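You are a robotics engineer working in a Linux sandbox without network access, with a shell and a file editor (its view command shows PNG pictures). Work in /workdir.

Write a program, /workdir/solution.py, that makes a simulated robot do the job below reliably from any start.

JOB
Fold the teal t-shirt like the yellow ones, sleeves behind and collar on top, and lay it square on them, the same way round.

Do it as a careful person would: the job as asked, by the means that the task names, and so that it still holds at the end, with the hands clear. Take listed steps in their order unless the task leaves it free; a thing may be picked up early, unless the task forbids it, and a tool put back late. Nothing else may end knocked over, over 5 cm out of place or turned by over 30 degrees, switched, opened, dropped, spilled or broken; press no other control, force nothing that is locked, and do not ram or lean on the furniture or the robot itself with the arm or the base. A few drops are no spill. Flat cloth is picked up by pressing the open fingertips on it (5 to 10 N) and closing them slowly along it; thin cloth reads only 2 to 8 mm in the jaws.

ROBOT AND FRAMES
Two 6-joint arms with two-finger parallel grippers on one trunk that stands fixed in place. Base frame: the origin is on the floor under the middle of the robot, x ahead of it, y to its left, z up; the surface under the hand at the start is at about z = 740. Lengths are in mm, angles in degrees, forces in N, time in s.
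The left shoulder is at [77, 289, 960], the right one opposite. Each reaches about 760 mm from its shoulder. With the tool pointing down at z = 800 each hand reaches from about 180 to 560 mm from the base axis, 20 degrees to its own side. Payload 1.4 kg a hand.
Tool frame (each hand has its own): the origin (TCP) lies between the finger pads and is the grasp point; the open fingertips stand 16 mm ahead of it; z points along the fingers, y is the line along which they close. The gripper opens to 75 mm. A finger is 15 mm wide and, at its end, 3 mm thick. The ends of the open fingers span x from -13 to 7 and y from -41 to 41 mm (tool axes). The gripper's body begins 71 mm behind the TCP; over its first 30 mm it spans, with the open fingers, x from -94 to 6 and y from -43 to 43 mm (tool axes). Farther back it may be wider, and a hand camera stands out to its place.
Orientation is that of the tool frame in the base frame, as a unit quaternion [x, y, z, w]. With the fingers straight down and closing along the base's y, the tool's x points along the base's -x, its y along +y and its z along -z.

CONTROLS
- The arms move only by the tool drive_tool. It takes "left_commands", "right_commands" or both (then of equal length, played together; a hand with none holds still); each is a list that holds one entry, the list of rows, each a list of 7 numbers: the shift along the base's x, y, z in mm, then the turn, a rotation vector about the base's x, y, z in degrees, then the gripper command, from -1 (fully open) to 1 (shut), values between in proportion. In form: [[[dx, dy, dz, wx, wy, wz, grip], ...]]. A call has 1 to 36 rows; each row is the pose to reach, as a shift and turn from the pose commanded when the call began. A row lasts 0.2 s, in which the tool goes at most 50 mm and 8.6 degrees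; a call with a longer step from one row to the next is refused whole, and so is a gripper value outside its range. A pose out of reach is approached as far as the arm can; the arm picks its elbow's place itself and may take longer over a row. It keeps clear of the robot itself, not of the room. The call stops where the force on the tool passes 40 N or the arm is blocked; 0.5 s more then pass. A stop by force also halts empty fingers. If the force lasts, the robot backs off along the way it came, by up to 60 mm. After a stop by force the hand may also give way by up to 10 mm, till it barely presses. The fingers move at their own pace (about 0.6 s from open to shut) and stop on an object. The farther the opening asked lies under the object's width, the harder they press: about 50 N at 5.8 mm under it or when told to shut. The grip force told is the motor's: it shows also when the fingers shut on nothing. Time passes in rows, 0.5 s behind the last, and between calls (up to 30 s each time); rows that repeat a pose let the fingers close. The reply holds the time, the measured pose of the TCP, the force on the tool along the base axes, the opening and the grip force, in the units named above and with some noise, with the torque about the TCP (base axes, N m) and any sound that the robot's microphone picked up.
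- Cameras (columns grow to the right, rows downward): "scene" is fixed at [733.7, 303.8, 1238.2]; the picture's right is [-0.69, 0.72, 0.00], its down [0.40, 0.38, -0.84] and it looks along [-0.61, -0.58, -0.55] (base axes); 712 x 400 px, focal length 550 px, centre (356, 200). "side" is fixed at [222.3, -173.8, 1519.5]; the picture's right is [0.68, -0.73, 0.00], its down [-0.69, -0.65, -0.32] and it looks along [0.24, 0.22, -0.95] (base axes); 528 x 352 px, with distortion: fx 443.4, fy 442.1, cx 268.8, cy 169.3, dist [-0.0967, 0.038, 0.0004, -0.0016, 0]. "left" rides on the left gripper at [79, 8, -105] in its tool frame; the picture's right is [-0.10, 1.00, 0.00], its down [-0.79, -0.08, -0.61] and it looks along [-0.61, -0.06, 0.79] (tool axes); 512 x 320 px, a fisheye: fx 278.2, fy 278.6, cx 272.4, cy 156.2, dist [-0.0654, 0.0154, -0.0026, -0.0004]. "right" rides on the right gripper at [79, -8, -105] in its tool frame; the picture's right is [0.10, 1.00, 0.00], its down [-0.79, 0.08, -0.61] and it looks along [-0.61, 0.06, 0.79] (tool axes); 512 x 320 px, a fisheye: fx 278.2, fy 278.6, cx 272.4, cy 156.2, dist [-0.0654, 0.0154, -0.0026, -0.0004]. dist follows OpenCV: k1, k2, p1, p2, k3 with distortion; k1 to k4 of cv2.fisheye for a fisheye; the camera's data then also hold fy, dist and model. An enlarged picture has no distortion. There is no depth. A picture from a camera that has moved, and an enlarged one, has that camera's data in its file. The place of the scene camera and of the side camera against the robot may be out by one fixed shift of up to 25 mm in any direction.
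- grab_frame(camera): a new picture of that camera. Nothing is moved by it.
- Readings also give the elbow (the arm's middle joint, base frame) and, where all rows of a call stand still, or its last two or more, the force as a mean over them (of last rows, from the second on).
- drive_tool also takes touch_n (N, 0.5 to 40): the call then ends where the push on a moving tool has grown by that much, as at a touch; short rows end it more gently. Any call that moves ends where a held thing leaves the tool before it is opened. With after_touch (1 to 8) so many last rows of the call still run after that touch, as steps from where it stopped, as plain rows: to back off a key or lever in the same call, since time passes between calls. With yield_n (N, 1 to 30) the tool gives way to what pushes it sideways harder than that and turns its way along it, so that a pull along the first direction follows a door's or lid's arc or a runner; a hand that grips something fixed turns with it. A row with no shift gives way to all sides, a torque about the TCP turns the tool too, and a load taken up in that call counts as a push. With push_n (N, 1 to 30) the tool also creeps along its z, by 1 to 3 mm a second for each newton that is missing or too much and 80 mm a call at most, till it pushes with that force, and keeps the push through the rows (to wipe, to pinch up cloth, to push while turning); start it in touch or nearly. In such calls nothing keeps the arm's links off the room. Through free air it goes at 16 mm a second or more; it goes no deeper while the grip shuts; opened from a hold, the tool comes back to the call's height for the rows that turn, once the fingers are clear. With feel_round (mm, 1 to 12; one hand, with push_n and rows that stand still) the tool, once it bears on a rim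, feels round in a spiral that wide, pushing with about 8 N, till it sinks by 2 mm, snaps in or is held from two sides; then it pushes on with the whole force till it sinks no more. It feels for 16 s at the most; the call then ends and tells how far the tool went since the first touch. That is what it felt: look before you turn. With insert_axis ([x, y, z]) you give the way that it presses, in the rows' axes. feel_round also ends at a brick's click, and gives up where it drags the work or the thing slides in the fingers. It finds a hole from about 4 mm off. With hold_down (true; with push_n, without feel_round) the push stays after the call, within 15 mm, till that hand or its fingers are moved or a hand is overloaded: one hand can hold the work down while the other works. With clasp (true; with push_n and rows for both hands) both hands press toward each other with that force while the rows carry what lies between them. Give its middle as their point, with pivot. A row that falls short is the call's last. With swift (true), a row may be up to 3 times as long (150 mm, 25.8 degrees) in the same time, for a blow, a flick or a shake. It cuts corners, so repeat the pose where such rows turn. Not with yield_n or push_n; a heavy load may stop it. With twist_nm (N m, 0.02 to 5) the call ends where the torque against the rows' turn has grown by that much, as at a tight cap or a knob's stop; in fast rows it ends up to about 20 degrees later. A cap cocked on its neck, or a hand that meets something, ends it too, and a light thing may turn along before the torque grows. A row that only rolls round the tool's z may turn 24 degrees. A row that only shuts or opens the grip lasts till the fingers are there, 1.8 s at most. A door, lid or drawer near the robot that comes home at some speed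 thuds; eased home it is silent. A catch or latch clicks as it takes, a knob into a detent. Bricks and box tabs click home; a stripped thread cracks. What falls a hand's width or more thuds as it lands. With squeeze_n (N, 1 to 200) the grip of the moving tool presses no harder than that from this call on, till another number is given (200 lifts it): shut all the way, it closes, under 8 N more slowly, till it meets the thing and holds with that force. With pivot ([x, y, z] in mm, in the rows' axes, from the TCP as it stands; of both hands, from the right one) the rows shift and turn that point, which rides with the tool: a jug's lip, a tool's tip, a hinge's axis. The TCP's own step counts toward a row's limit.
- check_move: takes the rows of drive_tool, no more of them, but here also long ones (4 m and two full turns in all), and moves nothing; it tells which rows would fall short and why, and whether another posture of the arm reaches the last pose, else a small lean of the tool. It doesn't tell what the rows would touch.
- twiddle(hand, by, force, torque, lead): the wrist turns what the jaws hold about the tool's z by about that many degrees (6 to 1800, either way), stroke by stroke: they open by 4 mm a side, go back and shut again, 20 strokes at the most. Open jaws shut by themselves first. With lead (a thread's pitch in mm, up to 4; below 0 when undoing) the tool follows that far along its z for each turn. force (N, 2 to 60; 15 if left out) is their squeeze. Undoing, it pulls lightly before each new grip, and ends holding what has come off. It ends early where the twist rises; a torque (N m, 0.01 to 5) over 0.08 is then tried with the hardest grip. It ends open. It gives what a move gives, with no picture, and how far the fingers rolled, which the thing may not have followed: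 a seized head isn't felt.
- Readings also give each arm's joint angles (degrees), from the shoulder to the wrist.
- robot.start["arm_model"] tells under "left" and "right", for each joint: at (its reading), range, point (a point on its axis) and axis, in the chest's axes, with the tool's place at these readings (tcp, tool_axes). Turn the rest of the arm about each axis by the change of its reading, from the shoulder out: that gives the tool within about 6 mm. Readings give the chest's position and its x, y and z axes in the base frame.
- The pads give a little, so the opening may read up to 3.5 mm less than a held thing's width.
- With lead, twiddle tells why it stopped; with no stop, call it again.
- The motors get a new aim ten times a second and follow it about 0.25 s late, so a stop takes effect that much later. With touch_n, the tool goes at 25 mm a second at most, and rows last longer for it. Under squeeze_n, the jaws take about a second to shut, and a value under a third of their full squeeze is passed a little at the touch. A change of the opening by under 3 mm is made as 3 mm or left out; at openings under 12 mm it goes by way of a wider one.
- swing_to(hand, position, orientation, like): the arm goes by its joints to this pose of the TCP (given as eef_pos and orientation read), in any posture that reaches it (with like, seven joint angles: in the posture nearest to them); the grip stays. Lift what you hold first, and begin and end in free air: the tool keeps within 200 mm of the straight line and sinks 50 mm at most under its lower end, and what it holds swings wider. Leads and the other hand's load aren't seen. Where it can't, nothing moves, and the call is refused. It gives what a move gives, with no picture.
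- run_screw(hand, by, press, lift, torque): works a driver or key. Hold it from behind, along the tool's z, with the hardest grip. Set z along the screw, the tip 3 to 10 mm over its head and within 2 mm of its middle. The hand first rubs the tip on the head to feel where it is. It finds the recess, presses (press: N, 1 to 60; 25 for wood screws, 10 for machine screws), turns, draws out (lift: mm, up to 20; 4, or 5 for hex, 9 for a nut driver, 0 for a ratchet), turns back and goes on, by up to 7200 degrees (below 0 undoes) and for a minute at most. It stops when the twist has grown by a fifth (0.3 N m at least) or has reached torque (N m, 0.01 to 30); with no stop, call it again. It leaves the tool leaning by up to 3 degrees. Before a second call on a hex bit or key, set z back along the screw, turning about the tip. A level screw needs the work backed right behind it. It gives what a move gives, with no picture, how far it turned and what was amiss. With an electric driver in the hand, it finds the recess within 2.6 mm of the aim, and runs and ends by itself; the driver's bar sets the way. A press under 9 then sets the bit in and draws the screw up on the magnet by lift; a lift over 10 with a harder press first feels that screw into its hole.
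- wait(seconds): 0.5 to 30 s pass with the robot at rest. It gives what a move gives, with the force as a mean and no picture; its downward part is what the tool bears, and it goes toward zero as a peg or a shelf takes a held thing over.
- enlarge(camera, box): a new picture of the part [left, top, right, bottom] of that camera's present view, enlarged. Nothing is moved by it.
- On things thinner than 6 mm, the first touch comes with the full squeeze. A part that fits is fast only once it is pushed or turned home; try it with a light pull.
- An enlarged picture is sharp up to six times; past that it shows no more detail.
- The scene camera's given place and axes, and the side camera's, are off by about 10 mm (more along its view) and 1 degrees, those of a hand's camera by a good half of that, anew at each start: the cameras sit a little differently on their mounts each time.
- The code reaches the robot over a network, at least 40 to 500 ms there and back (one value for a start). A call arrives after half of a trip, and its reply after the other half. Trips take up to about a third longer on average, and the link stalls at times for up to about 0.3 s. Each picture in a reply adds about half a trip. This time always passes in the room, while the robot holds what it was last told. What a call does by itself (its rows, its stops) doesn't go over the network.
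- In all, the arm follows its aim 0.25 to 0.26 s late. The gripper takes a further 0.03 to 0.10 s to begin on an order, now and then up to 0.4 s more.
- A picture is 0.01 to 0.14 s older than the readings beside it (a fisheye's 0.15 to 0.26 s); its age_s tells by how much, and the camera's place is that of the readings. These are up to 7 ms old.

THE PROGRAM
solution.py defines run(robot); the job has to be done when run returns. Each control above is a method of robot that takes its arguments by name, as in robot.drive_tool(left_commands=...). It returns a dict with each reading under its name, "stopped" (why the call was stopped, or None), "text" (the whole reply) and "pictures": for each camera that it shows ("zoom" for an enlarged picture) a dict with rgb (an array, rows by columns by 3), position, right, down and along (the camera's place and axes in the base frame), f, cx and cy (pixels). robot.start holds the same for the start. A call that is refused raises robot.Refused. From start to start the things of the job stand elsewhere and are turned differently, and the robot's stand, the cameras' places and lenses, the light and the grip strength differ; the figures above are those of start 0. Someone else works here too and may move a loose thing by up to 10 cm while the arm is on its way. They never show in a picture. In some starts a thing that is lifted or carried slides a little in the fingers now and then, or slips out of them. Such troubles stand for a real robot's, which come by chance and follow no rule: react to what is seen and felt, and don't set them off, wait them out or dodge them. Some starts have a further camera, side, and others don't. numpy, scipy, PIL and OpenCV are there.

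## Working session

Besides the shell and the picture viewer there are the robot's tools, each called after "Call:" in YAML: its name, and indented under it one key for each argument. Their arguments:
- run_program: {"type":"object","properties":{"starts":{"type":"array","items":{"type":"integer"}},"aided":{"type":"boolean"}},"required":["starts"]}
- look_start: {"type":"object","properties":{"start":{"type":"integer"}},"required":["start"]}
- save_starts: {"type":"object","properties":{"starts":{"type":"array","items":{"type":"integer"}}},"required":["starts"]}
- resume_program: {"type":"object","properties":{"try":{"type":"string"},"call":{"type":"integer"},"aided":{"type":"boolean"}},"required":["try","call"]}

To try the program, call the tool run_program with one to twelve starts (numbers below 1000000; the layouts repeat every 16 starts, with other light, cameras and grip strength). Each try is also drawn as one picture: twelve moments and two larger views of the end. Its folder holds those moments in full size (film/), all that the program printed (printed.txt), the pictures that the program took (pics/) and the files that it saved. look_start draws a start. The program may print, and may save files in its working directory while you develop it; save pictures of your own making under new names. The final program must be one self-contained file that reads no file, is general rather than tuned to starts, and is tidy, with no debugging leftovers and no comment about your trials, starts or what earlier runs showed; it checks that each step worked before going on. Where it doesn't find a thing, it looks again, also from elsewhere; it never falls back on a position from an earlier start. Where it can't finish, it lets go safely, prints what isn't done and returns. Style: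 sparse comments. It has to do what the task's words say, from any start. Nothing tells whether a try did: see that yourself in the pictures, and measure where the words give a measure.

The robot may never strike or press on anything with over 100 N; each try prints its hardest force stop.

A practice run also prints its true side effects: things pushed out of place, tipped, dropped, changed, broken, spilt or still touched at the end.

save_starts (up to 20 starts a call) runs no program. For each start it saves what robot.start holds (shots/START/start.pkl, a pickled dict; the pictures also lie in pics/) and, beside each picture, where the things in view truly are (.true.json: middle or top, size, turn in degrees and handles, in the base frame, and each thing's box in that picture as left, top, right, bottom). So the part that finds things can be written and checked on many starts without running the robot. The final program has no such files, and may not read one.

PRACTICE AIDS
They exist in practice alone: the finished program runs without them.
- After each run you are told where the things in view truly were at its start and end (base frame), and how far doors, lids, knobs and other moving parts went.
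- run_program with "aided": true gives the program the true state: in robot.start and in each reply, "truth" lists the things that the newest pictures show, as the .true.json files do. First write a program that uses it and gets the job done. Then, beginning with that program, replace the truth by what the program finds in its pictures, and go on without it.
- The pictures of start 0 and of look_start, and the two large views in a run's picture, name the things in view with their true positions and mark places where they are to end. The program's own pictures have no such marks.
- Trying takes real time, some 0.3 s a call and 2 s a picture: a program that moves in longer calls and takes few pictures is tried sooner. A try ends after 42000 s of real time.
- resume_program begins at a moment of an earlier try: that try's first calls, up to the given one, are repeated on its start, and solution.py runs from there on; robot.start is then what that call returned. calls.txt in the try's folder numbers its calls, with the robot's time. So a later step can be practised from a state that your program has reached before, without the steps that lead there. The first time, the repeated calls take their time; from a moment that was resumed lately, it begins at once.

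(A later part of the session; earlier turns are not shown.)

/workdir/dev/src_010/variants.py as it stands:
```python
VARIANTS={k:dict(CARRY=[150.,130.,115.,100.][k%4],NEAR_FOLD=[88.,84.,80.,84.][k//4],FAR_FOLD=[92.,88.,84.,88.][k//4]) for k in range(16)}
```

```bash
cd /workdir/dev; cat src/z_dev.py src/variants.py build.sh; cat ana.py t_s2.py t_sc.py t_b.py ed.py
```

```text
import sys, json, time, pickle, traceback
class Spy:
    def __init__(s, robot):
        s.r=robot; s.start=robot.start; s.Refused=robot.Refused; s.n=0; s.t0=time.time(); s.teal=None; s.pile={}; s.job=None; s.dry=type(robot).__name__=='Fake'; s.eat(robot.start); s.qs={}
    def eat(s,r):
        for t in r.get('truth',[]):
            if 'teal' in t['name']: s.teal=t
            if 'yellow' in t['name']: s.pile[int(t['centre'][2]>760)]=(*t['centre'][:2],t['yaw']+90)
    def grab_frame(s,camera):
        r=s.r.grab_frame(camera=camera); s.n+=1; s.eat(r); return r
    def drive_tool(s,**kw):
        r=s.r.drive_tool(**kw); s.n+=1; H=s.job.hands; H.reading=r
        f=sys._getframe(2); names=[]
        while f and len(names)<3:
            if f.f_code.co_name not in('go','<lambda>','wrapped','pose_for_picture'): names.append(f.f_code.co_name)
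            f=f.f_back
        rows=len(next(iter(kw.values()))[0])
        o=f"[{s.n}] {'<'.join(names[:2])} rows={rows} t={r['t']} real={time.time()-s.t0:.0f}"
        for h in HANDS:
            if h+'_commands' in kw: o+=f" | {h[0]} {H.tip(h).round().astype(int).tolist()} e={(H.tip(h)-H.goal(h).tip).round().astype(int).tolist()} F={np.round(r[h+'_contact_force']).astype(int).tolist()} w={r[h+'_gripper_width']}"
        extra=[k+(': '+str(r[k]) if 'reach' not in k else '') for k in r if k not in s.start and 'joints allow' not in k and 'mean force' not in k and k!='truth']+[l for l in r.get('text','').split('\n') if l.split(':')[0] not in r]
        print(o,r['stopped'] or '',' '.join(extra)[:600],flush=True); return r
    def swing_to(s,**kw):
        r=s.r.swing_to(**kw); s.n+=1; print(f'[{s.n}] swing',kw['hand']); return r
    def truth(s):
        t=s.teal or {}
        print('      TRUTH',json.dumps({k:v for k,v in t.items() if k not in('box','name','corners')}).replace('.0','').replace(' ',''),'pile',s.pile.get(1),s.pile.get(0),flush=True)
def show(x):
    if isinstance(x,Shirt): m=x.middle(); return f'shirt hem={x.frame.place.round()} yaw={x.frame.yaw:.1f} mid={m.place.round()} {m.yaw:.1f} edges={x.edges.round().astype(int).tolist()} match={x.match:.2f}'
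    return f'pile {x.frame.place.round()} {x.frame.yaw:.1f} lower={np.round(x.lower)} upper={None if x.upper is None else np.round(x.upper)} match={x.match:.2f}'
def wrap(cls,name,after):
    f=getattr(cls,name)
    def wrapped(*a,**k):
        r=f(*a,**k); after(r,*a); return r
    setattr(cls,name,wrapped)
LAYOUTS=[(394,-444),(423,-389),(411,-293),(341,-395),(332,-368),(523,-301),(352,-383),(306,-248),(423,-310),(359,-445),(322,-283),(359,-427),(399,-347),(381,-324),(354,-378),(356,-334)]
_run=run
def run(robot):
    spy=Spy(robot); VIEWS=[]
    if not spy.dry: sys.stdout=open('log.txt','w')
    if 1 in spy.pile:
        K=int(np.argmin([np.hypot(x-spy.pile[1][0],y-spy.pile[1][1]) for x,y in LAYOUTS])); v=VARIANTS.get(K,{}); globals().update(v); print('layout',K,v)
    init=Job.__init__
    def i2(s,r): spy.job=s; init(s,r)
    Job.__init__=i2
    wrap(Hands,'views',lambda r,*a:VIEWS.extend((spy.n-len(r)+1+i,'left' if v.arm is spy.job.hands.arms['left'] else 'right',v.q,{k:(cv2.imencode('.png',np.asarray(x))[1] if k=='rgb' else x) for k,x in v.picture.items()}) for i,v in enumerate(r)))
    wrap(Job,'find',lambda r,*a:(print('   FOUND',a[2],show(r)),spy.truth()))
    wrap(Job,'survey',lambda r,j:(print('   SURVEY',show(j.shirt),show(j.pile),[a.fault.round(1).tolist() for a in j.hands.arms.values()]),spy.truth()))
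    for c in(Shirt,Pile): wrap(c,'seen',lambda r,*a:print('      hover',show(r)) if a[2:]==((12,4),) else None)
    wrap(Pile,'with_shirt',lambda r,*a:print('   STACK',show(r)))
    p0=Job.push
    def push(s,way,**k): print('   PUSH',way,{a:round(b) for a,b in k.items()}); return p0(s,way,**k)
    Job.push=push
    for n in SNAP: wrap(Job,n,lambda r,*a:None if spy.dry else (spy.grab_frame('scene'),print('      scene pic',spy.n),spy.truth()))
    try: _run(spy)
    except Exception: traceback.print_exc(file=sys.stdout)
    if not spy.dry:
        for c in('scene','right'): spy.grab_frame(c)
        spy.truth(); pickle.dump((robot.start['arm_model'],robot.start['chest position'],{h:a.fault for h,a in spy.job.hands.arms.items()},VIEWS),open('views.pkl','wb'))
    sys.stdout.flush()
SNAP=['carry','check_stack']
VARIANTS={k:dict(CARRY=c) for k,c in {0:150.,1:130.,2:115.,3:100.,4:150.,5:130.,7:100.,8:115.,9:130.,10:115.,11:100.,13:150.}.items()}
#!/bin/sh
cd /workdir/dev/src
if [ "$1" = final ]; then cat a_base.py b_find.py c_move.py d_job.py > /workdir/solution.py
else cat a_base.py b_find.py c_move.py d_job.py z_dev.py variants.py > /workdir/solution.py; fi
"""Load a try's views.pkl with the present code."""
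import sys,pickle,glob,importlib.util,numpy as np,cv2
def code():
    src=''.join(open(f'/workdir/dev/src/{n}.py').read() for n in('a_base','b_find','c_move','d_job'))
    import types; m=types.ModuleType('m'); exec(compile(src,'m','exec'),m.__dict__); return m
m=code()
def load(run):
    d=pickle.load(open(f'/workdir/runs/{run}/views.pkl','rb')); model,chest,faults,V=d[:4]
    arms={h:m.Arm(model[h],np.array(chest)) for h in m.HANDS}
    for h in arms: arms[h].fault=faults[h]
    views={}
    for n,h,q,p in V:
        p=dict(p); p['rgb']=cv2.imdecode(p['rgb'],1); views[n]=m.View(p,arms[h],q); views[n].hand=h
    return arms,views
def pixels(v,P):
    c=(P-v.at)@v.axes; r=np.linalg.norm(c[:,:2],axis=1)+1e-9; a=np.arctan2(r,c[:,2])
    px=c[:,:2]/r[:,None]*np.interp(a,v.angles,v.radii)[:,None]*v.focal+v.centre; px[a>1.29]=-99; return px
def dense(poly,n=8):
    return np.vstack([np.linspace(a,b,n,endpoint=False) for a,b in zip(poly,np.roll(poly,-1,0))])
def overlay(v,polys=(),colours=('teal','yellow'),label=''):
    im=cv2.cvtColor(np.asarray(v.picture['rgb']),cv2.COLOR_RGB2BGR).copy()
    for c in colours:
        r=v.outline(c,400)
        if len(r):
            for x,y in pixels(v,v.at+100*r@v.axes.T): cv2.circle(im,(int(round(x)),int(round(y))),1,(0,0,255),-1)
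    for poly,z in polys:
        d=dense(poly); 
        for x,y in pixels(v,np.c_[d,np.full(len(d),z)]): cv2.circle(im,(int(round(x)),int(round(y))),1,(255,255,255),-1)
    cv2.putText(im,label,(4,16),0,0.55,(0,0,255),2); return im
def top(v,z,box,s=1.5):
    x0,x1,y0,y1=box; X,Y=np.meshgrid(np.arange(x1,x0,-1/s),np.arange(y1,y0,-1/s),indexing='ij')
    px=pixels(v,np.c_[X.ravel(),Y.ravel(),np.full(X.size,z)]).astype(np.float32).reshape(*X.shape,2)
    return cv2.remap(cv2.cvtColor(np.asarray(v.picture['rgb']),cv2.COLOR_RGB2BGR),px[...,0],px[...,1],cv2.INTER_LINEAR)
def draw(im,poly,box,s=1.5,col=(255,255,255)):
    cv2.polylines(im,[np.int32(np.round(np.c_[(box[3]-poly[:,1])*s,(box[1]-poly[:,0])*s]))],True,col,1); return im
def sheet(ims,cols,out='/tmp/m.png'):
    h=max(i.shape[0] for i in ims); w=max(i.shape[1] for i in ims)
    ims=[cv2.copyMakeBorder(i,0,h-i.shape[0]+2,0,w-i.shape[1]+2,cv2.BORDER_CONSTANT) for i in ims]
    while len(ims)%cols: ims.append(ims[0]*0)
    cv2.imwrite(out,np.vstack([np.hstack(ims[i:i+cols]) for i in range(0,len(ims),cols)]))
from ana import *
import re,json
tag=sys.argv[1]; ims=[]
R=np.array([[-114.5,-94.5],[114.5,-94.5],[114.5,94.5],[-114.5,94.5]])
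def rect(v,F,z,k=1.25,half=(150,135)):
    U,W=np.meshgrid(np.arange(half[0],-half[0],-1/k),np.arange(half[1],-half[1],-1/k),indexing='ij'); P=np.c_[F.world(np.c_[U.ravel(),W.ravel()]),np.full(U.size,z)]
    px=pixels(v,P).astype(np.float32).reshape(*U.shape,2); return cv2.remap(cv2.cvtColor(np.asarray(v.picture['rgb']),cv2.COLOR_RGB2BGR),px[...,0],px[...,1],cv2.INTER_LINEAR)
if __name__=='__main__':
  for s in sys.argv[2:]:
    run=f'{tag}_start{s}'; L=open(f'/workdir/runs/{run}/log.txt').read().split('\n')
    k=[i for i,l in enumerate(L) if 'STACK' in l]
    if not k: continue
    i=k[-1]; n=int(re.match(r'\[(\d+)\]',[l for l in L[:i] if l.startswith('[')][-1])[1]); T=[l for l in L[i:] if 'TRUTH' in l][0]
    t=json.loads(T[T.index('{'):T.rindex('}')+1]); F=m.Frame(*eval(re.search(r'pile (\([^)]*\))',T)[1])); est=re.search(r'pile \[\s*(\S+)\s+(\S+?)\s*\] (\S+)',L[i])
    loc=lambda p:F.local(np.array(p,float)).round().astype(int).tolist()
    print(s,L[0][L[0].index('{'):],'pile',F.place,F.yaw,'est',loc([est[1],est[2]]),round(float(est[3])-F.yaw),'centre',loc(t['centre']),'neck',loc(t['neck']),t['neck'][2],'corners',[loc(c) for c in t['own_corners']],'top',t['top_z'],L[i][L[i].index('upper'):])
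    arms,V=load(run); a,b=[rect(V[n+j],F,790) for j in(1,2)]; w=a.shape[1]//2; im=np.hstack([a[:,:w],b[:,w:]])
    draw(im,R,(0,150,0,135),1.25); cv2.putText(im,s+' '+L[0][L[0].index('{'):].replace("'",'')[1:-1],(4,16),0,0.5,(0,0,255),1); ims.append(im)
  sheet(ims,4)
"""Crops of the scene pictures around the teal shirt: t_sc.py tag which(index among scene pics) starts"""
import sys,glob,json,re,numpy as np,cv2
from ana import sheet
tag=sys.argv[1]; ims=[]
for s in sys.argv[3:]:
    fs=sorted(glob.glob(f'/workdir/runs/{tag}_start{s}/pics/*_scene.png')); L=open(f'/workdir/runs/{tag}_start{s}/log.txt').read().split('\n')
    T=[json.loads((t:=L[i+1])[t.index('{'):t.rindex('}')+1]) for i,l in enumerate(L) if 'scene pic' in l]; t=[l for l in L if 'TRUTH' in l][-1]; T=[None]+T+[json.loads(t[t.index('{'):t.rindex('}')+1])]
    for w in map(int,sys.argv[2].split(',')):
        c=json.load(open(fs[w][:-3]+'json')); d=np.array(T[w]['centre'])-c['position']; z=d@c['along']; x,y=c['cx']+c['f']*(d@c['right'])/z,c['cy']+c['f']*(d@c['down'])/z
        k=z/c['f']*(0.75 if T[w]['top_z']>840 else 1.05); M=np.array([[k,0,195-k*x],[0,k,150-k*y]]); im=cv2.warpAffine(cv2.imread(fs[w]),M,(390,300),flags=cv2.INTER_CUBIC)
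        cv2.putText(im,f'{s} #{w}',(4,16),0,0.6,(0,0,255),2); ims.append(im)
sheet(ims,4)
from ana import *
import re
tag=sys.argv[1]; key=sys.argv[2]; ims=[]
for s in sys.argv[3:]:
    run=f'{tag}_start{s}'; L=open(f'/workdir/runs/{run}/log.txt').read().split('\n')
    k=[i for i,l in enumerate(L) if 'FOUND' in l and key in l]
    if not k: continue
    i=k[-1]; n=int(re.match(r'\[(\d+)\]',L[i-1]).group(1)); x,y,yaw=map(float,re.search(r'mid=\[\s*(\S+)\s+(\S+?)\s*\] (\S+)',L[i]).groups())
    arms,V=load(run); print(s,L[0],L[i][L[i].index('mid'):])
    wide=300 if 'one side' in key or 'open' in key else 140
    box=(x-wide,x+wide,y-270,y+270) if yaw>45 else (x-270,x+270,y-wide,y+wide); S=0.95 if wide<200 else 0.7
    a,b=[top(V[n+j],748,box,S) for j in(1,2)]; w=a.shape[1]//2
    im=np.hstack([a[:,:w],b[:,w:]]); F=m.Frame(x,y,yaw)
    draw(im,F.world(np.array([[-229,-92],[229,-92],[229,92],[-229,92.]])),box,S); cv2.putText(im,s,(4,16),0,0.6,(0,0,255),2); ims.append(im)
sheet(ims,max(1,1600//ims[0].shape[1]))
def sub(p,*pairs):
    p='/workdir/dev/'+p; s=open(p).read()
    for a,b in pairs:
        assert s.count(a)==1,(p,a,s.count(a))
        s=s.replace(a,b)
    open(p,'w').write(s)
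def between(p,a,b,new):
    p='/workdir/dev/'+p; s=open(p).read(); i=s.index(a); j=s.index(b,i) if b else len(s)
    open(p,'w').write(s[:i]+new+s[j:])
```

```bash
cd /workdir; ls runs | tail -20; cat runs/012_start2/log.txt | cut -c1-330 | tail -75
```

```text
010_start3
010_start4
010_start5
010_start6
010_start7
010_start8
010_start9
011_start1
012_start0
012_start1
012_start10
012_start11
012_start13
012_start2
012_start3
012_start4
012_start5
012_start7
012_start8
012_start9
[13] survey<run rows=5 t=15.7 real=47 | l [301, 172, 850] e=[1, -2, 0] F=[5, -2, 0] w=75.0 | r [299, -84, 850] e=[-1, 2, 0] F=[5, 5, -1] w=75.0  
[16] survey<run rows=6 t=18.2 real=57 | l [401, 225, 960] e=[1, 0, 0] F=[-7, 1, -4] w=75.0 | r [403, -135, 961] e=[3, 1, 1] F=[-8, -4, -4] w=75.0  
   SURVEY shirt hem=[291.  86.] yaw=0.2 mid=[520.  86.] 0.2 edges=[[300, 300, 300], [300, 300, 300]] match=0.92 pile [ 411. -290.] 5.5 lower=[ 5.  1. -2.] upper=None match=1.00 [[-0.0, 0.4, 0.5, -3.8, -1.8, 5.5, 0.7, 1.0, -0.3, 1.2, 0.4, 0.5, -5.1, -1.2, 3.0], [0.5, -0.2, 0.5, 0.6, 0.5, -0.2, -0.7, -1.0, 0.2, 0.7, 0.6, 0.3, -2.2
      TRUTH {"centre":[524,85,742],"top_z":748,"own_corners":[[292,252,742],[293,-81,742],[639,-167,743],[639,338,743]],"lies_open":1,"neck":[727,85,742]} pile (411.0, -293.0, 6.0) (423.0, -285.0, 3.0)
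[19] hover<hover_over_shirt rows=17 t=28.8 real=90 | l [630, 199, 830] e=[0, -3, 1] F=[-13, 3, -1] w=75.0 | r [401, -30, 832] e=[0, -1, 3] F=[0, 0, 2] w=75.0  
      hover shirt hem=[293.  88.] yaw=-0.4 mid=[522.  87.] -0.4 edges=[[300, 300, 300], [300, 300, 300]] match=1.00
[22] press<slide rows=7 t=31.6 real=146 | l [627, 199, 748] e=[-3, -2, 5] F=[-6, 0, 8] w=75.0 | r [398, -31, 745] e=[-2, -2, 2] F=[-1, -1, 8] w=74.9  
[23] slide<bring_shirt rows=29 t=38.4 real=426 | l [369, 227, 806] e=[13, -1, 2] F=[0, 1, -2] w=75.0 | r [607, 7, 796] e=[4, 3, -8] F=[-1, 0, -3] w=75.0  
[24] find<find_shirt rows=21 t=43.3 real=437 | l [444, 306, 958] e=[-1, -1, -2] F=[-1, 0, -4] w=75.0 | r [447, -65, 958] e=[2, -1, -2] F=[1, 0, -3] w=75.0  
   FOUND the open shirt shirt hem=[ 485. -102.] yaw=90.6 mid=[483. 127.] 90.6 edges=[[300, 300, 300], [300, 300, 300]] match=0.99
      TRUTH {"centre":[478,130,742],"top_z":747,"own_corners":[[317,-104,742],[650,-94,743],[727,245,742],[227,241,731]],"lies_open":1,"neck":[474,330,742]} pile (411.0, -293.0, 6.0) (423.0, -285.0, 3.0)
[27] hover<hover_over_shirt rows=6 t=45.9 real=446 | l [393, 302, 831] e=[0, 3, 2] F=[3, 0, 2] w=48.0 | r [394, -75, 828] e=[-3, -2, -1] F=[1, 0, 2] w=48.0  
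      hover shirt hem=[ 484. -103.] yaw=90.1 mid=[483. 126.] 90.1 edges=[[300, 300, 300], [300, 300, 300]] match=0.85
[30] press<pinch rows=7 t=48.6 real=482 | l [392, 301, 745] e=[-1, 2, 2] F=[-1, 0, 7] w=47.9 | r [393, -74, 745] e=[-4, -1, 2] F=[0, 0, 9] w=48.0  
[31] pinch<fold_near_side rows=6 t=56.1 real=753 | l [396, 301, 744] e=[3, 2, 2] F=[0, 0, 8] w=3.7 | r [395, -74, 746] e=[-2, -1, 4] F=[-2, -1, 9] w=3.4  
[32] fold<fold_near_side rows=20 t=60.9 real=905 | l [292, 304, 752] e=[-3, 1, 0] F=[1, 2, 5] w=3.6 | r [296, -75, 753] e=[1, 0, 1] F=[1, 0, 4] w=3.4  
[33] let_go<fold rows=6 t=62.8 real=958 | l [293, 297, 859] e=[18, -7, 12] F=[0, 3, -2] w=24.6 | r [280, -62, 851] e=[5, 13, 4] F=[1, -2, -2] w=25.4  
[34] find<find_shirt rows=7 t=64.9 real=966 | l [352, 311, 957] e=[4, -1, -3] F=[-6, 0, -3] w=74.5 | r [352, -56, 962] e=[4, 1, 2] F=[-7, -6, -4] w=75.0  
   FOUND the shirt with one side folded shirt hem=[376. -99.] yaw=93.1 mid=[364. 130.] 93.1 edges=[[89, 82, 79], [300, 300, 300]] match=1.00
      TRUTH {"centre":[400,135,744],"top_z":759,"own_corners":[[353,-100,742],[540,-88,745],[611,261,743],[427,239,742]],"lies_open":0.77,"neck":[356,334,742]} pile (411.0, -293.0, 6.0) (423.0, -285.0, 3.0)
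[37] hover<hover_over_shirt rows=6 t=67.5 real=974 | l [446, 308, 830] e=[0, 0, 1] F=[-6, -1, 0] w=48.5 | r [466, -64, 833] e=[0, 0, 4] F=[-9, -6, -1] w=48.0  
      hover shirt hem=[377. -97.] yaw=92.2 mid=[368. 131.] 92.2 edges=[[96, 86, 80], [300, 300, 300]] match=0.94
[40] press<pinch rows=7 t=70.2 real=1020 | l [440, 308, 744] e=[-6, 1, 1] F=[-3, 1, 9] w=48.4 | r [462, -66, 746] e=[-5, -2, 3] F=[3, 4, 9] w=47.9  
[41] pinch<fold_far_side rows=6 t=72.1 real=1100 | l [434, 305, 745] e=[11, -1, 2] F=[6, 0, 1] w=3.5 | r [453, -64, 747] e=[11, 1, 4] F=[8, 4, 3] w=3.7  
[42] fold<fold_far_side rows=21 t=77.1 real=1301 | l [443, 308, 754] e=[-1, -2, 2] F=[-8, 0, 1] w=3.5 | r [468, -65, 754] e=[3, 2, 2] F=[-10, -6, 1] w=3.7  
[43] let_go<fold rows=6 t=79.0 real=1380 | l [459, 309, 848] e=[9, -1, -3] F=[-1, 0, -1] w=25.5 | r [470, -66, 855] e=[0, 1, 4] F=[6, 4, 2] w=24.8  
[44] find<find_shirt rows=6 t=80.9 real=1385 | l [334, 319, 961] e=[1, 4, 1] F=[4, 1, 2] w=74.8 | r [332, -55, 963] e=[-1, 0, 3] F=[5, 6, 2] w=75.0  
   FOUND the shirt with both sides folded shirt hem=[391. -95.] yaw=91.8 mid=[392. 135.] 92.0 edges=[[83, 82, 76], [103, 93, 93]] match=0.95
      TRUTH {"centre":[385,139,748],"top_z":770,"own_corners":[[374,-91,742],[429,-88,741],[359,254,755],[337,235,756]],"lies_open":0.49,"neck":[386,335,742]} pile (411.0, -293.0, 6.0) (423.0, -285.0, 3.0)
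[47] hover<hover_over_shirt rows=20 t=86.4 real=1401 | l [343, 243, 829] e=[-3, 0, -3] F=[2, 0, 1] w=74.8 | r [444, -10, 836] e=[2, -1, 4] F=[-11, -8, -1] w=75.0  
      hover shirt hem=[ 397. -102.] yaw=92.9 mid=[391. 127.] 91.9 edges=[[90, 87, 75], [95, 94, 95]] match=0.95
[50] press<slide rows=7 t=89.1 real=1487 | l [340, 239, 749] e=[-7, -4, 3] F=[-3, 2, 12] w=74.5 | r [437, -13, 747] e=[-4, -5, 1] F=[6, 6, 9] w=74.9  
[51] slide<bring_shirt rows=29 t=95.8 real=1745 | l [591, 176, 805] e=[2, -1, -2] F=[12, -2, -1] w=74.8 | r [323, 103, 808] e=[0, 1, 1] F=[-1, -2, -2] w=75.0  
[52] find<find_shirt rows=17 t=100.0 real=1755 | l [440, 259, 960] e=[0, 2, 0] F=[8, -1, 2] w=74.8 | r [438, 7, 955] e=[-2, 0, -5] F=[7, 10, 4] w=75.0  
   FOUND the narrowed shirt shirt hem=[242. 138.] yaw=0.4 mid=[471. 136.] 0.3 edges=[[85, 82, 75], [90, 90, 81]] match=0.86
      TRUTH {"centre":[481,136,748],"top_z":770,"own_corners":[[252,146,742],[256,108,742],[595,161,753],[577,181,759]],"lies_open":0.49,"neck":[676,135,743]} pile (411.0, -293.0, 6.0) (423.0, -285.0, 3.0)
[55] park_left<fetch_pile rows=4 t=102.1 real=1762 | l [330, 302, 954] e=[0, 2, 4] F=[1, -1, 3] w=74.8  
[56] find<find_pile rows=13 t=105.5 real=1770 | r [342, -301, 975] e=[1, -1, 0] F=[6, 0, 2] w=75.0  
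   FOUND the yellow pile pile [ 409. -297.] 6.1 lower=[ 5.  1. -2.] upper=None match=1.00
      TRUTH {"centre":[481,136,748],"top_z":770,"own_corners":[[252,146,742],[256,108,742],[595,161,753],[577,181,759]],"lies_open":0.49,"neck":[676,135,743]} pile (411.0, -293.0, 6.0) (423.0, -285.0, 3.0)
   PUSH 1.0 {'length': 184}
[58] hover<push rows=13 t=109.2 real=1778 | r [420, -424, 876] e=[1, -1, 1] F=[-5, 3, 0] w=75.0  
      hover pile [ 410. -295.] 6.7 lower=[ 5.  0. -2.] upper=None match=1.00
[60] push<push rows=6 t=111.4 real=1784 | r [418, -422, 754] e=[-2, 1, 2] F=[0, 0, 3] w=75.0  
[61] push<push rows=17 t=115.7 real=1801 | r [401, -234, 750] e=[2, 1, -2] F=[-4, 1, 2] w=75.0  
[62] push<push rows=4 t=117.2 real=1805 | r [411, -234, 884] e=[11, 0, 2] F=[0, 1, -2] w=75.0  
[63] find<find_pile rows=13 t=120.5 real=1813 | r [322, -122, 976] e=[2, 2, 1] F=[-5, -4, -4] w=75.0  
   FOUND the yellow pile pile [ 403. -118.] 6.1 lower=[ 4.  1. -2.] upper=None match=1.00
      TRUTH {"centre":[481,136,748],"top_z":770,"own_corners":[[252,146,742],[256,108,742],[595,161,753],[577,181,759]],"lies_open":0.49,"neck":[676,135,743]} pile (405.0, -116.0, 4.0) (416.0, -111.0, 4.0)
[65] hover<hover_over_shirt rows=14 t=124.6 real=1823 | l [452, 200, 834] e=[1, 2, 1] F=[-8, 2, 0] w=65.8 | r [453, 75, 838] e=[1, 1, 5] F=[-3, -2, 1] w=66.0  
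      hover shirt hem=[241. 136.] yaw=0.6 mid=[470. 136.] 0.2 edges=[[89, 78, 70], [89, 84, 77]] match=0.67
[68] press<pinch rows=7 t=128.1 real=1882 | l [448, 199, 749] e=[-3, 1, 2] F=[0, 2, 10] w=64.6 | r [448, 73, 751] e=[-4, -1, 4] F=[-8, -6, 8] w=65.7  
[69] pinch<lay_on_pile rows=6 t=130.2 real=1951 | l [455, 195, 750] e=[1, -3, 3] F=[-5, 2, 4] w=6.5 | r [457, 78, 753] e=[2, 4, 6] F=[-6, -4, 4] w=6.2  
[70] carry<lay_on_pile rows=22 t=135.6 real=2169 | l [669, -28, 867] e=[-3, -4, 2] F=[-12, 9, 0] w=6.3 | r [682, -157, 851] e=[-5, -3, -14] F=[7, 1, -2] w=4.6  
      scene pic 71
      TRUTH {"centre":[691,-74,784],"top_z":879,"own_corners":[[614,-29,742],[597,-84,742],[714,-42,751],[700,-26,765]],"lies_open":0.27,"neck":[808,-50,742]} pile (405.0, -116.0, 4.0) (416.0, -111.0, 4.0)
[72] carry<lay_on_pile rows=21 t=140.8 real=2428 | l [322, -62, 809] e=[7, 0, 3] F=[1, -1, 3] w=6.3 | r [333, -195, 804] e=[4, -3, -2] F=[0, -2, 2] w=4.6  
      scene pic 73
      TRUTH {"centre":[412,-120,794],"top_z":824,"own_corners":[[485,-83,788],[495,-152,788],[458,-86,799],[439,-69,809]],"lies_open":0.26,"neck":[522,-133,762]} pile (375.0, -120.0, 4.0) (416.0, -111.0, 4.0)
[74] let_go<lay_on_pile rows=6 t=143.1 real=2546 | l [302, -58, 905] e=[4, -10, 6] F=[1, 1, -3] w=35.3 | r [330, -207, 907] e=[15, 3, 9] F=[0, 1, -2] w=34.6  
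[75] check_stack<run rows=8 t=145.4 real=2552 | l [370, 3, 961] e=[2, -4, 1] F=[-8, 9, -5] w=75.0 | r [372, -243, 961] e=[4, 1, 1] F=[-7, -2, -4] w=74.9  
   STACK pile [ 403. -118.] 6.1 lower=[ 4.  1. -2.] upper=[-4. -8. -2.] match=0.85
      scene pic 78
      TRUTH {"centre":[412,-120,793],"top_z":816,"own_corners":[[485,-83,788],[495,-152,788],[458,-86,799],[440,-69,809]],"lies_open":0.28,"neck":[522,-133,762]} pile (375.0, -120.0, 4.0) (416.0, -111.0, 4.0)
[79] park_left<return_pile rows=8 t=148.6 real=2565 | l [330, 302, 953] e=[0, 2, 3] F=[5, 0, 1] w=75.0  
   PUSH -1.0 {'length': 178}
[80] hover<push rows=8 t=150.9 real=2570 | r [386, 10, 877] e=[-1, 3, 2] F=[-7, -9, -3] w=74.9  
      hover pile [ 406. -117.] 7.4 lower=[ 4.  1. -2.] upper=[-4. -8. -2.] match=0.97
[82] push<push rows=6 t=153.1 real=2577 | r [384, 9, 755] e=[-3, 3, 3] F=[-1, 1, 1] w=74.9  
[83] push<push rows=17 t=157.3 real=2701 | r [411, -171, 753] e=[5, 4, 1] F=[-5, -4, 2] w=74.9  
[84] push<push rows=5 t=159.0 real=2705 | r [415, -167, 881] e=[9, 8, -1] F=[0, -1, -2] w=74.9  
[85] find<find_pile rows=15 t=162.8 real=2712 | r [355, -305, 975] e=[3, 0, 0] F=[1, 0, -2] w=74.9  
   FOUND the yellow pile pile [ 430. -295.] 8.6 lower=[ 4.  1. -2.] upper=[-4. -8. -2.] match=0.91
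      TRUTH {"centre":[441,-296,793],"top_z":816,"own_corners":[[513,-255,788],[526,-325,788],[486,-260,799],[467,-244,809]],"lies_open":0.28,"neck":[553,-303,762]} pile (405.0, -298.0, 7.0) (445.0, -285.0, 7.0)
      TRUTH {"centre":[441,-296,793],"top_z":816,"own_corners":[[513,-255,788],[526,-325,788],[486,-260,799],[467,-244,809]],"lies_open":0.28,"neck":[553,-303,762]} pile (405.0, -298.0, 7.0) (445.0, -285.0, 7.0)
```

```bash
cd /workdir/dev; OMP_NUM_THREADS=1 python3 t_s2.py 012 0 1 2 3 4 5 7 8 9 10 11 13
```

```text
0 {'CARRY': 150.0} pile [ 385. -154.] 4.0 est [-2, -2] 1 centre [2, -8] neck [113, -25] 783 corners [[100, 38], [96, -53], [50, -16], [39, 6]] top 819 upper=[11. -2. -3.] match=0.82
1 {'CARRY': 130.0} pile [ 437. -123.] -2.0 est [1, 0] 1 centre [-2, -6] neck [118, -22] 781 corners [[87, 62], [89, -73], [50, 48], [53, -17]] top 820 upper=[12.  0. -1.] match=0.61
2 {'CARRY': 115.0} pile [ 375. -120.] 4.0 est [28, 0] 2 centre [37, -3] neck [146, -23] 762 corners [[112, 29], [117, -40], [85, 28], [68, 46]] top 816 upper=[-4. -8. -2.] match=0.85
3 {'CARRY': 100.0} pile [ 370. -122.] -5.0 est [-2, -2] 1 centre [-2, -5] neck [112, -16] 784 corners [[96, 29], [95, -38], [48, 46], [25, -37]] top 815 upper=[11. -3. -3.] match=0.82
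4 {'CARRY': 150.0} pile [ 372. -122.] -9.0 est [2, 1] 1 centre [-2, -1] neck [117, -11] 783 corners [[81, 51], [90, -58], [72, 18], [59, -3]] top 817 upper=[13. -0. -2.] match=0.67
5 {'CARRY': 130.0} pile [452. -84.] 22.0 est [2, -4] 2 centre [7, -7] neck [122, -31] 769 corners [[92, 34], [83, -41], [60, 8], [42, 12]] top 817 upper=[ 5. -8. -5.] match=0.93
7 {'CARRY': 100.0} pile [ 343. -106.] -14.0 est [-1, 0] 1 centre [1, 7] neck [119, -6] 776 corners [[81, 42], [84, -15], [48, 63], [41, -24]] top 814 upper=[ 9. -0.  0.] match=0.86
8 {'CARRY': 115.0} pile [ 405. -121.] -1.0 est [23, 0] 2 centre [30, -1] neck [143, -20] 758 corners [[101, 20], [96, -15], [88, 31], [79, -47]] top 813 upper=[-3. -5. -2.] match=0.86
9 {'CARRY': 130.0} pile [ 375. -154.] -2.0 est [0, -1] 0 centre [-1, 1] neck [112, -29] 783 corners [[84, 48], [95, -13], [45, 32], [44, -27]] top 813 upper=[11. -2. -1.] match=0.93
10 {'CARRY': 115.0} pile [ 360. -117.] -12.0 est [1, 0] 1 centre [0, 7] neck [113, -13] 784 corners [[84, 41], [103, -25], [30, 67], [41, 4]] top 814 upper=[12.  0. -1.] match=0.93
11 {'CARRY': 100.0} pile [ 397. -150.] -6.0 est [1, -2] 1 centre [3, -1] neck [120, -16] 779 corners [[90, 49], [90, -31], [58, 52], [38, -49]] top 813 upper=[14. -1. -3.] match=0.94
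13 {'CARRY': 150.0} pile [ 371. -126.] 5.0 est [0, -4] 2 centre [2, -3] neck [117, -18] 781 corners [[89, 35], [92, -72], [62, 41], [79, -5]] top 814 upper=[ 8. -1. -1.] match=0.79
```

View /tmp/m.png

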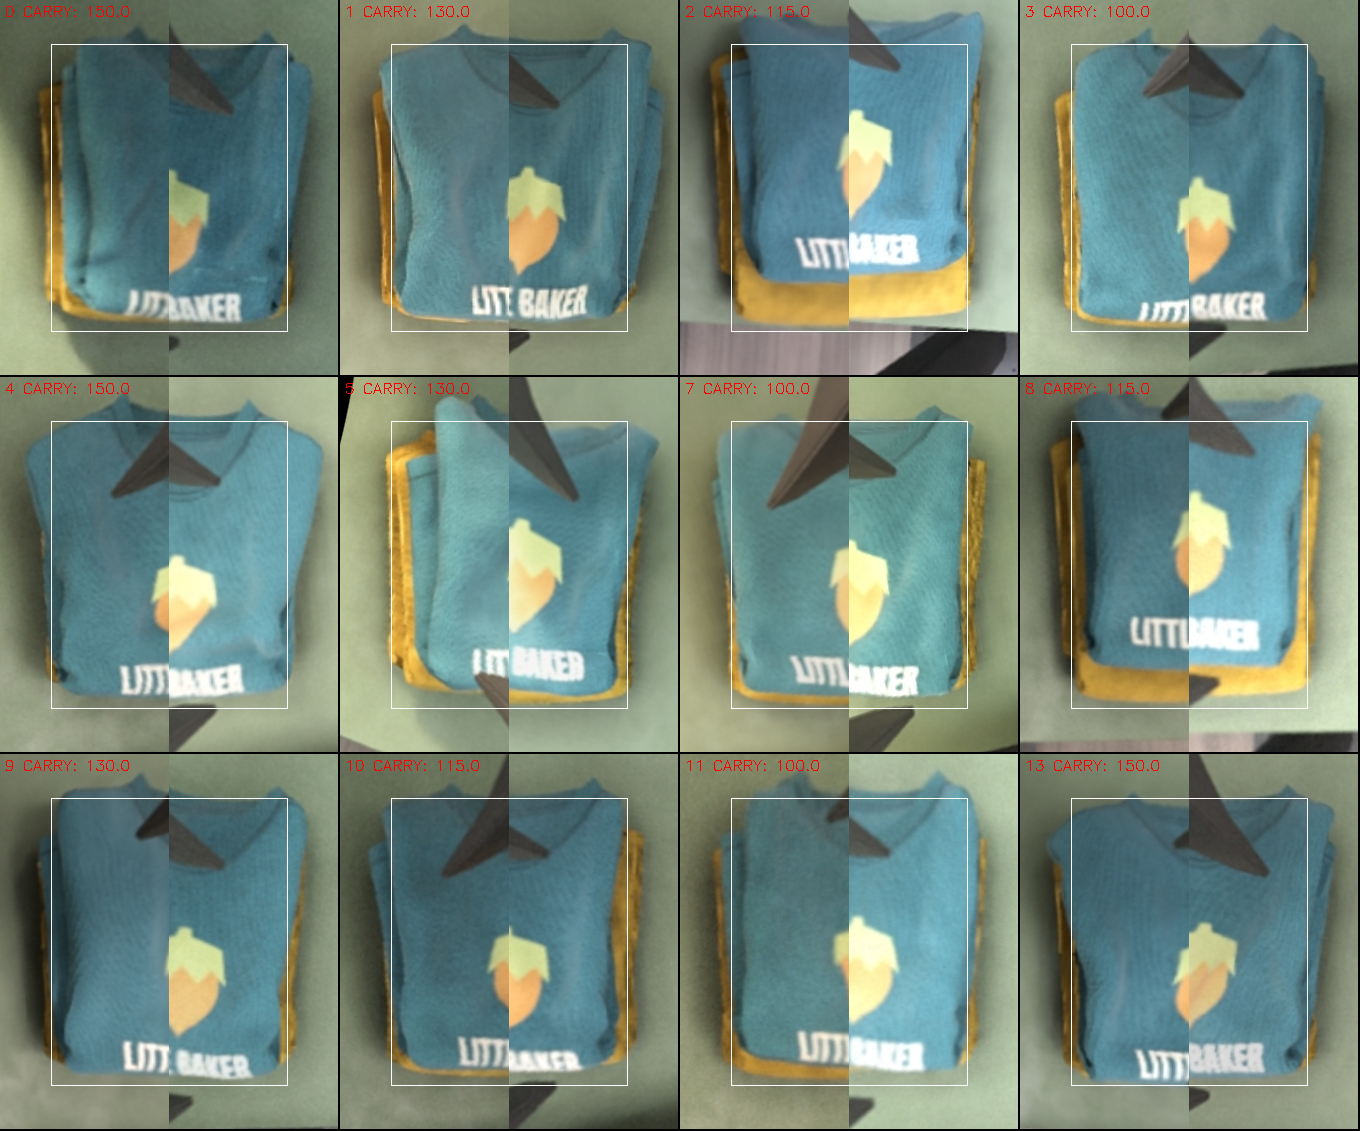

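```bash
cd /workdir/dev; OMP_NUM_THREADS=1 python3 t_sc.py 012 1,2 2 8 5 3 11 7 10 9; for s in 2 8 5 3 11 7 10 9; do echo == $s; grep -A2 'carry<' ../runs/012_start$s/log.txt | grep -v 'scene pic' | cut -c1-300; done
```

```text
== 2
[70] carry<lay_on_pile rows=22 t=135.6 real=2169 | l [669, -28, 867] e=[-3, -4, 2] F=[-12, 9, 0] w=6.3 | r [682, -157, 851] e=[-5, -3, -14] F=[7, 1, -2] w=4.6  
      TRUTH {"centre":[691,-74,784],"top_z":879,"own_corners":[[614,-29,742],[597,-84,742],[714,-42,751],[700,-26,765]],"lies_open":0.27,"neck":[808,-50,742]} pile (405.0, -116.0, 4.0) (416.0, -111.0, 4.0)
[72] carry<lay_on_pile rows=21 t=140.8 real=2428 | l [322, -62, 809] e=[7, 0, 3] F=[1, -1, 3] w=6.3 | r [333, -195, 804] e=[4, -3, -2] F=[0, -2, 2] w=4.6  
      TRUTH {"centre":[412,-120,794],"top_z":824,"own_corners":[[485,-83,788],[495,-152,788],[458,-86,799],[439,-69,809]],"lies_open":0.26,"neck":[522,-133,762]} pile (375.0, -120.0, 4.0) (416.0, -111.0, 4.0)
== 8
[77] carry<lay_on_pile rows=24 t=150.0 real=2085 | l [707, -56, 869] e=[2, -6, 4] F=[-12, 8, 0] w=7.0 | r [704, -180, 855] e=[-4, -1, -10] F=[0, 0, -5] w=6.6  
      TRUTH {"centre":[713,-100,784],"top_z":878,"own_corners":[[632,-77,742],[624,-108,741],[721,-63,745],[726,-144,741]],"lies_open":0.24,"neck":[821,-61,742]} pile (430.0, -120.0, 0.0) (440.0, -118.0, 0.0)
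[79] carry<lay_on_pile rows=21 t=155.5 real=2357 | l [348, -58, 807] e=[3, 0, 1] F=[2, -2, 2] w=7.0 | r [349, -187, 807] e=[2, 0, 1] F=[1, -1, 2] w=6.6  
      TRUTH {"centre":[436,-123,794],"top_z":826,"own_corners":[[506,-103,788],[501,-138,791],[494,-92,794],[483,-169,799]],"lies_open":0.26,"neck":[548,-143,758]} pile (405.0, -121.0, -1.0) (439.0, -118.0, 0.0)
== 5
[77] carry<lay_on_pile rows=18 t=155.8 real=2322 | l [673, 70, 885] e=[2, -8, 5] F=[-10, 4, 0] w=5.2 | r [728, -48, 889] e=[6, -7, 9] F=[-13, -4, 1] w=6.5  
      TRUTH {"centre":[712,16,803],"top_z":897,"own_corners":[[649,17,742],[665,-22,741],[714,36,749],[707,37,765]],"lies_open":0.21,"neck":[809,43,742]} pile (453.0, -84.0, 22.0) (463.0, -81.0, 20.0)
[79] carry<lay_on_pile rows=21 t=161.1 real=2632 | l [357, -57, 809] e=[3, 4, 3] F=[1, 0, 4] w=5.2 | r [410, -179, 809] e=[4, 1, 3] F=[0, 2, 2] w=6.5  
      TRUTH {"centre":[462,-87,795],"top_z":831,"own_corners":[[525,-18,785],[545,-91,788],[505,-54,797],[486,-57,798]],"lies_open":0.27,"neck":[578,-68,769]} pile (452.0, -84.0, 22.0) (463.0, -81.0, 20.0)
== 3
[95] carry<lay_on_pile rows=23 t=160.1 real=2251 | l [663, -83, 858] e=[1, -6, 8] F=[-10, 9, 0] w=6.9 | r [650, -206, 840] e=[-3, 1, -10] F=[9, 1, -2] w=7.3  
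      TRUTH {"centre":[663,-134,781],"top_z":869,"own_corners":[[576,-62,742],[560,-116,742],[686,-79,745],[643,-165,741]],"lies_open":0.28,"neck":[776,-132,742]} pile (370.0, -122.0, -5.0) (378.0, -124.0, -5.0)
[97] carry<lay_on_pile rows=22 t=165.4 real=2516 | l [295, -54, 808] e=[5, 0, 2] F=[1, -1, 3] w=6.9 | r [285, -182, 805] e=[3, 1, -1] F=[1, -1, 3] w=7.3  
      TRUTH {"centre":[369,-127,794],"top_z":823,"own_corners":[[468,-101,792],[461,-168,793],[422,-80,796],[392,-162,791]],"lies_open":0.27,"neck":[480,-149,784]} pile (370.0, -122.0, -5.0) (378.0, -124.0, -5.0)
== 11
[70] carry<lay_on_pile rows=25 t=138.0 real=2292 | l [689, -112, 849] e=[-3, -1, -1] F=[-12, 8, 3] w=6.0 | r [680, -242, 840] e=[-2, -1, -10] F=[10, 0, -2] w=6.8  
      TRUTH {"centre":[690,-163,779],"top_z":858,"own_corners":[[603,-96,742],[583,-165,742],[708,-102,745],[690,-209,741]],"lies_open":0.27,"neck":[794,-147,742]} pile (398.0, -150.0, -6.0) (406.0, -154.0, -6.0)
[72] carry<lay_on_pile rows=22 t=143.7 real=2628 | l [327, -79, 807] e=[5, 0, 1] F=[2, -2, 1] w=6.0 | r [315, -209, 807] e=[4, 1, 1] F=[1, -1, 2] w=6.8  
      TRUTH {"centre":[401,-151,794],"top_z":830,"own_corners":[[492,-111,790],[483,-190,792],[460,-104,796],[429,-203,791]],"lies_open":0.27,"neck":[515,-178,779]} pile (397.0, -150.0, -6.0) (406.0, -154.0, -6.0)
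== 7
[78] carry<lay_on_pile rows=25 t=162.6 real=2312 | l [641, -112, 858] e=[2, -3, 8] F=[-11, 10, 0] w=6.5 | r [605, -236, 842] e=[-4, 0, -8] F=[7, 2, -2] w=7.0  
      TRUTH {"centre":[631,-156,780],"top_z":866,"own_corners":[[550,-101,742],[527,-145,742],[649,-96,745],[636,-184,741]],"lies_open":0.27,"neck":[738,-154,742]} pile (343.0, -106.0, -14.0) (350.0, -112.0, -14.0)
[80] carry<lay_on_pile rows=22 t=168.4 real=2632 | l [284, -26, 811] e=[7, -2, 5] F=[2, -1, 1] w=6.5 | r [250, -150, 806] e=[3, 1, 0] F=[2, -1, 3] w=7.0  
      TRUTH {"centre":[347,-100,794],"top_z":824,"own_corners":[[431,-85,789],[421,-141,791],[404,-57,796],[377,-140,790]],"lies_open":0.28,"neck":[457,-141,776]} pile (343.0, -106.0, -14.0) (350.0, -112.0, -14.0)
== 10
[89] carry<lay_on_pile rows=24 t=178.1 real=2178 | l [649, -110, 870] e=[2, -4, 5] F=[-10, 7, 0] w=6.2 | r [619, -233, 856] e=[-3, 1, -9] F=[7, 1, -3] w=6.8  
      TRUTH {"centre":[633,-155,787],"top_z":881,"own_corners":[[567,-91,742],[524,-138,742],[645,-100,758],[639,-156,751]],"lies_open":0.26,"neck":[736,-168,742]} pile (360.0, -117.0, -12.0) (367.0, -124.0, -12.0)
[91] carry<lay_on_pile rows=21 t=183.8 real=2458 | l [294, -36, 805] e=[1, 2, -1] F=[2, -1, 2] w=6.2 | r [270, -164, 804] e=[2, 1, -2] F=[1, -2, 3] w=6.6  
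      TRUTH {"centre":[362,-110,794],"top_z":822,"own_corners":[[450,-94,791],[456,-163,787],[403,-58,795],[400,-122,799]],"lies_open":0.27,"neck":[468,-153,784]} pile (360.0, -117.0, -12.0) (367.0, -124.0, -12.0)
== 9
[70] carry<lay_on_pile rows=23 t=149.4 real=2126 | l [640, -101, 885] e=[0, -4, 5] F=[-10, 8, 0] w=6.3 | r [631, -228, 869] e=[-6, -1, -11] F=[8, 1, -2] w=6.4  
      TRUTH {"centre":[643,-153,795],"top_z":894,"own_corners":[[589,-83,742],[562,-131,742],[647,-126,748],[611,-171,741]],"lies_open":0.24,"neck":[751,-168,742]} pile (375.0, -154.0, -2.0) (383.0, -154.0, -2.0)
[72] carry<lay_on_pile rows=21 t=155.1 real=2419 | l [297, -83, 807] e=[2, 4, 1] F=[2, 0, 2] w=6.3 | r [290, -218, 803] e=[-2, -1, -3] F=[0, -2, 3] w=6.4  
      TRUTH {"centre":[374,-153,793],"top_z":822,"own_corners":[[461,-109,791],[469,-170,789],[420,-123,792],[418,-182,791]],"lies_open":0.28,"neck":[486,-186,783]} pile (375.0, -154.0, -2.0) (383.0, -154.0, -2.0)
```

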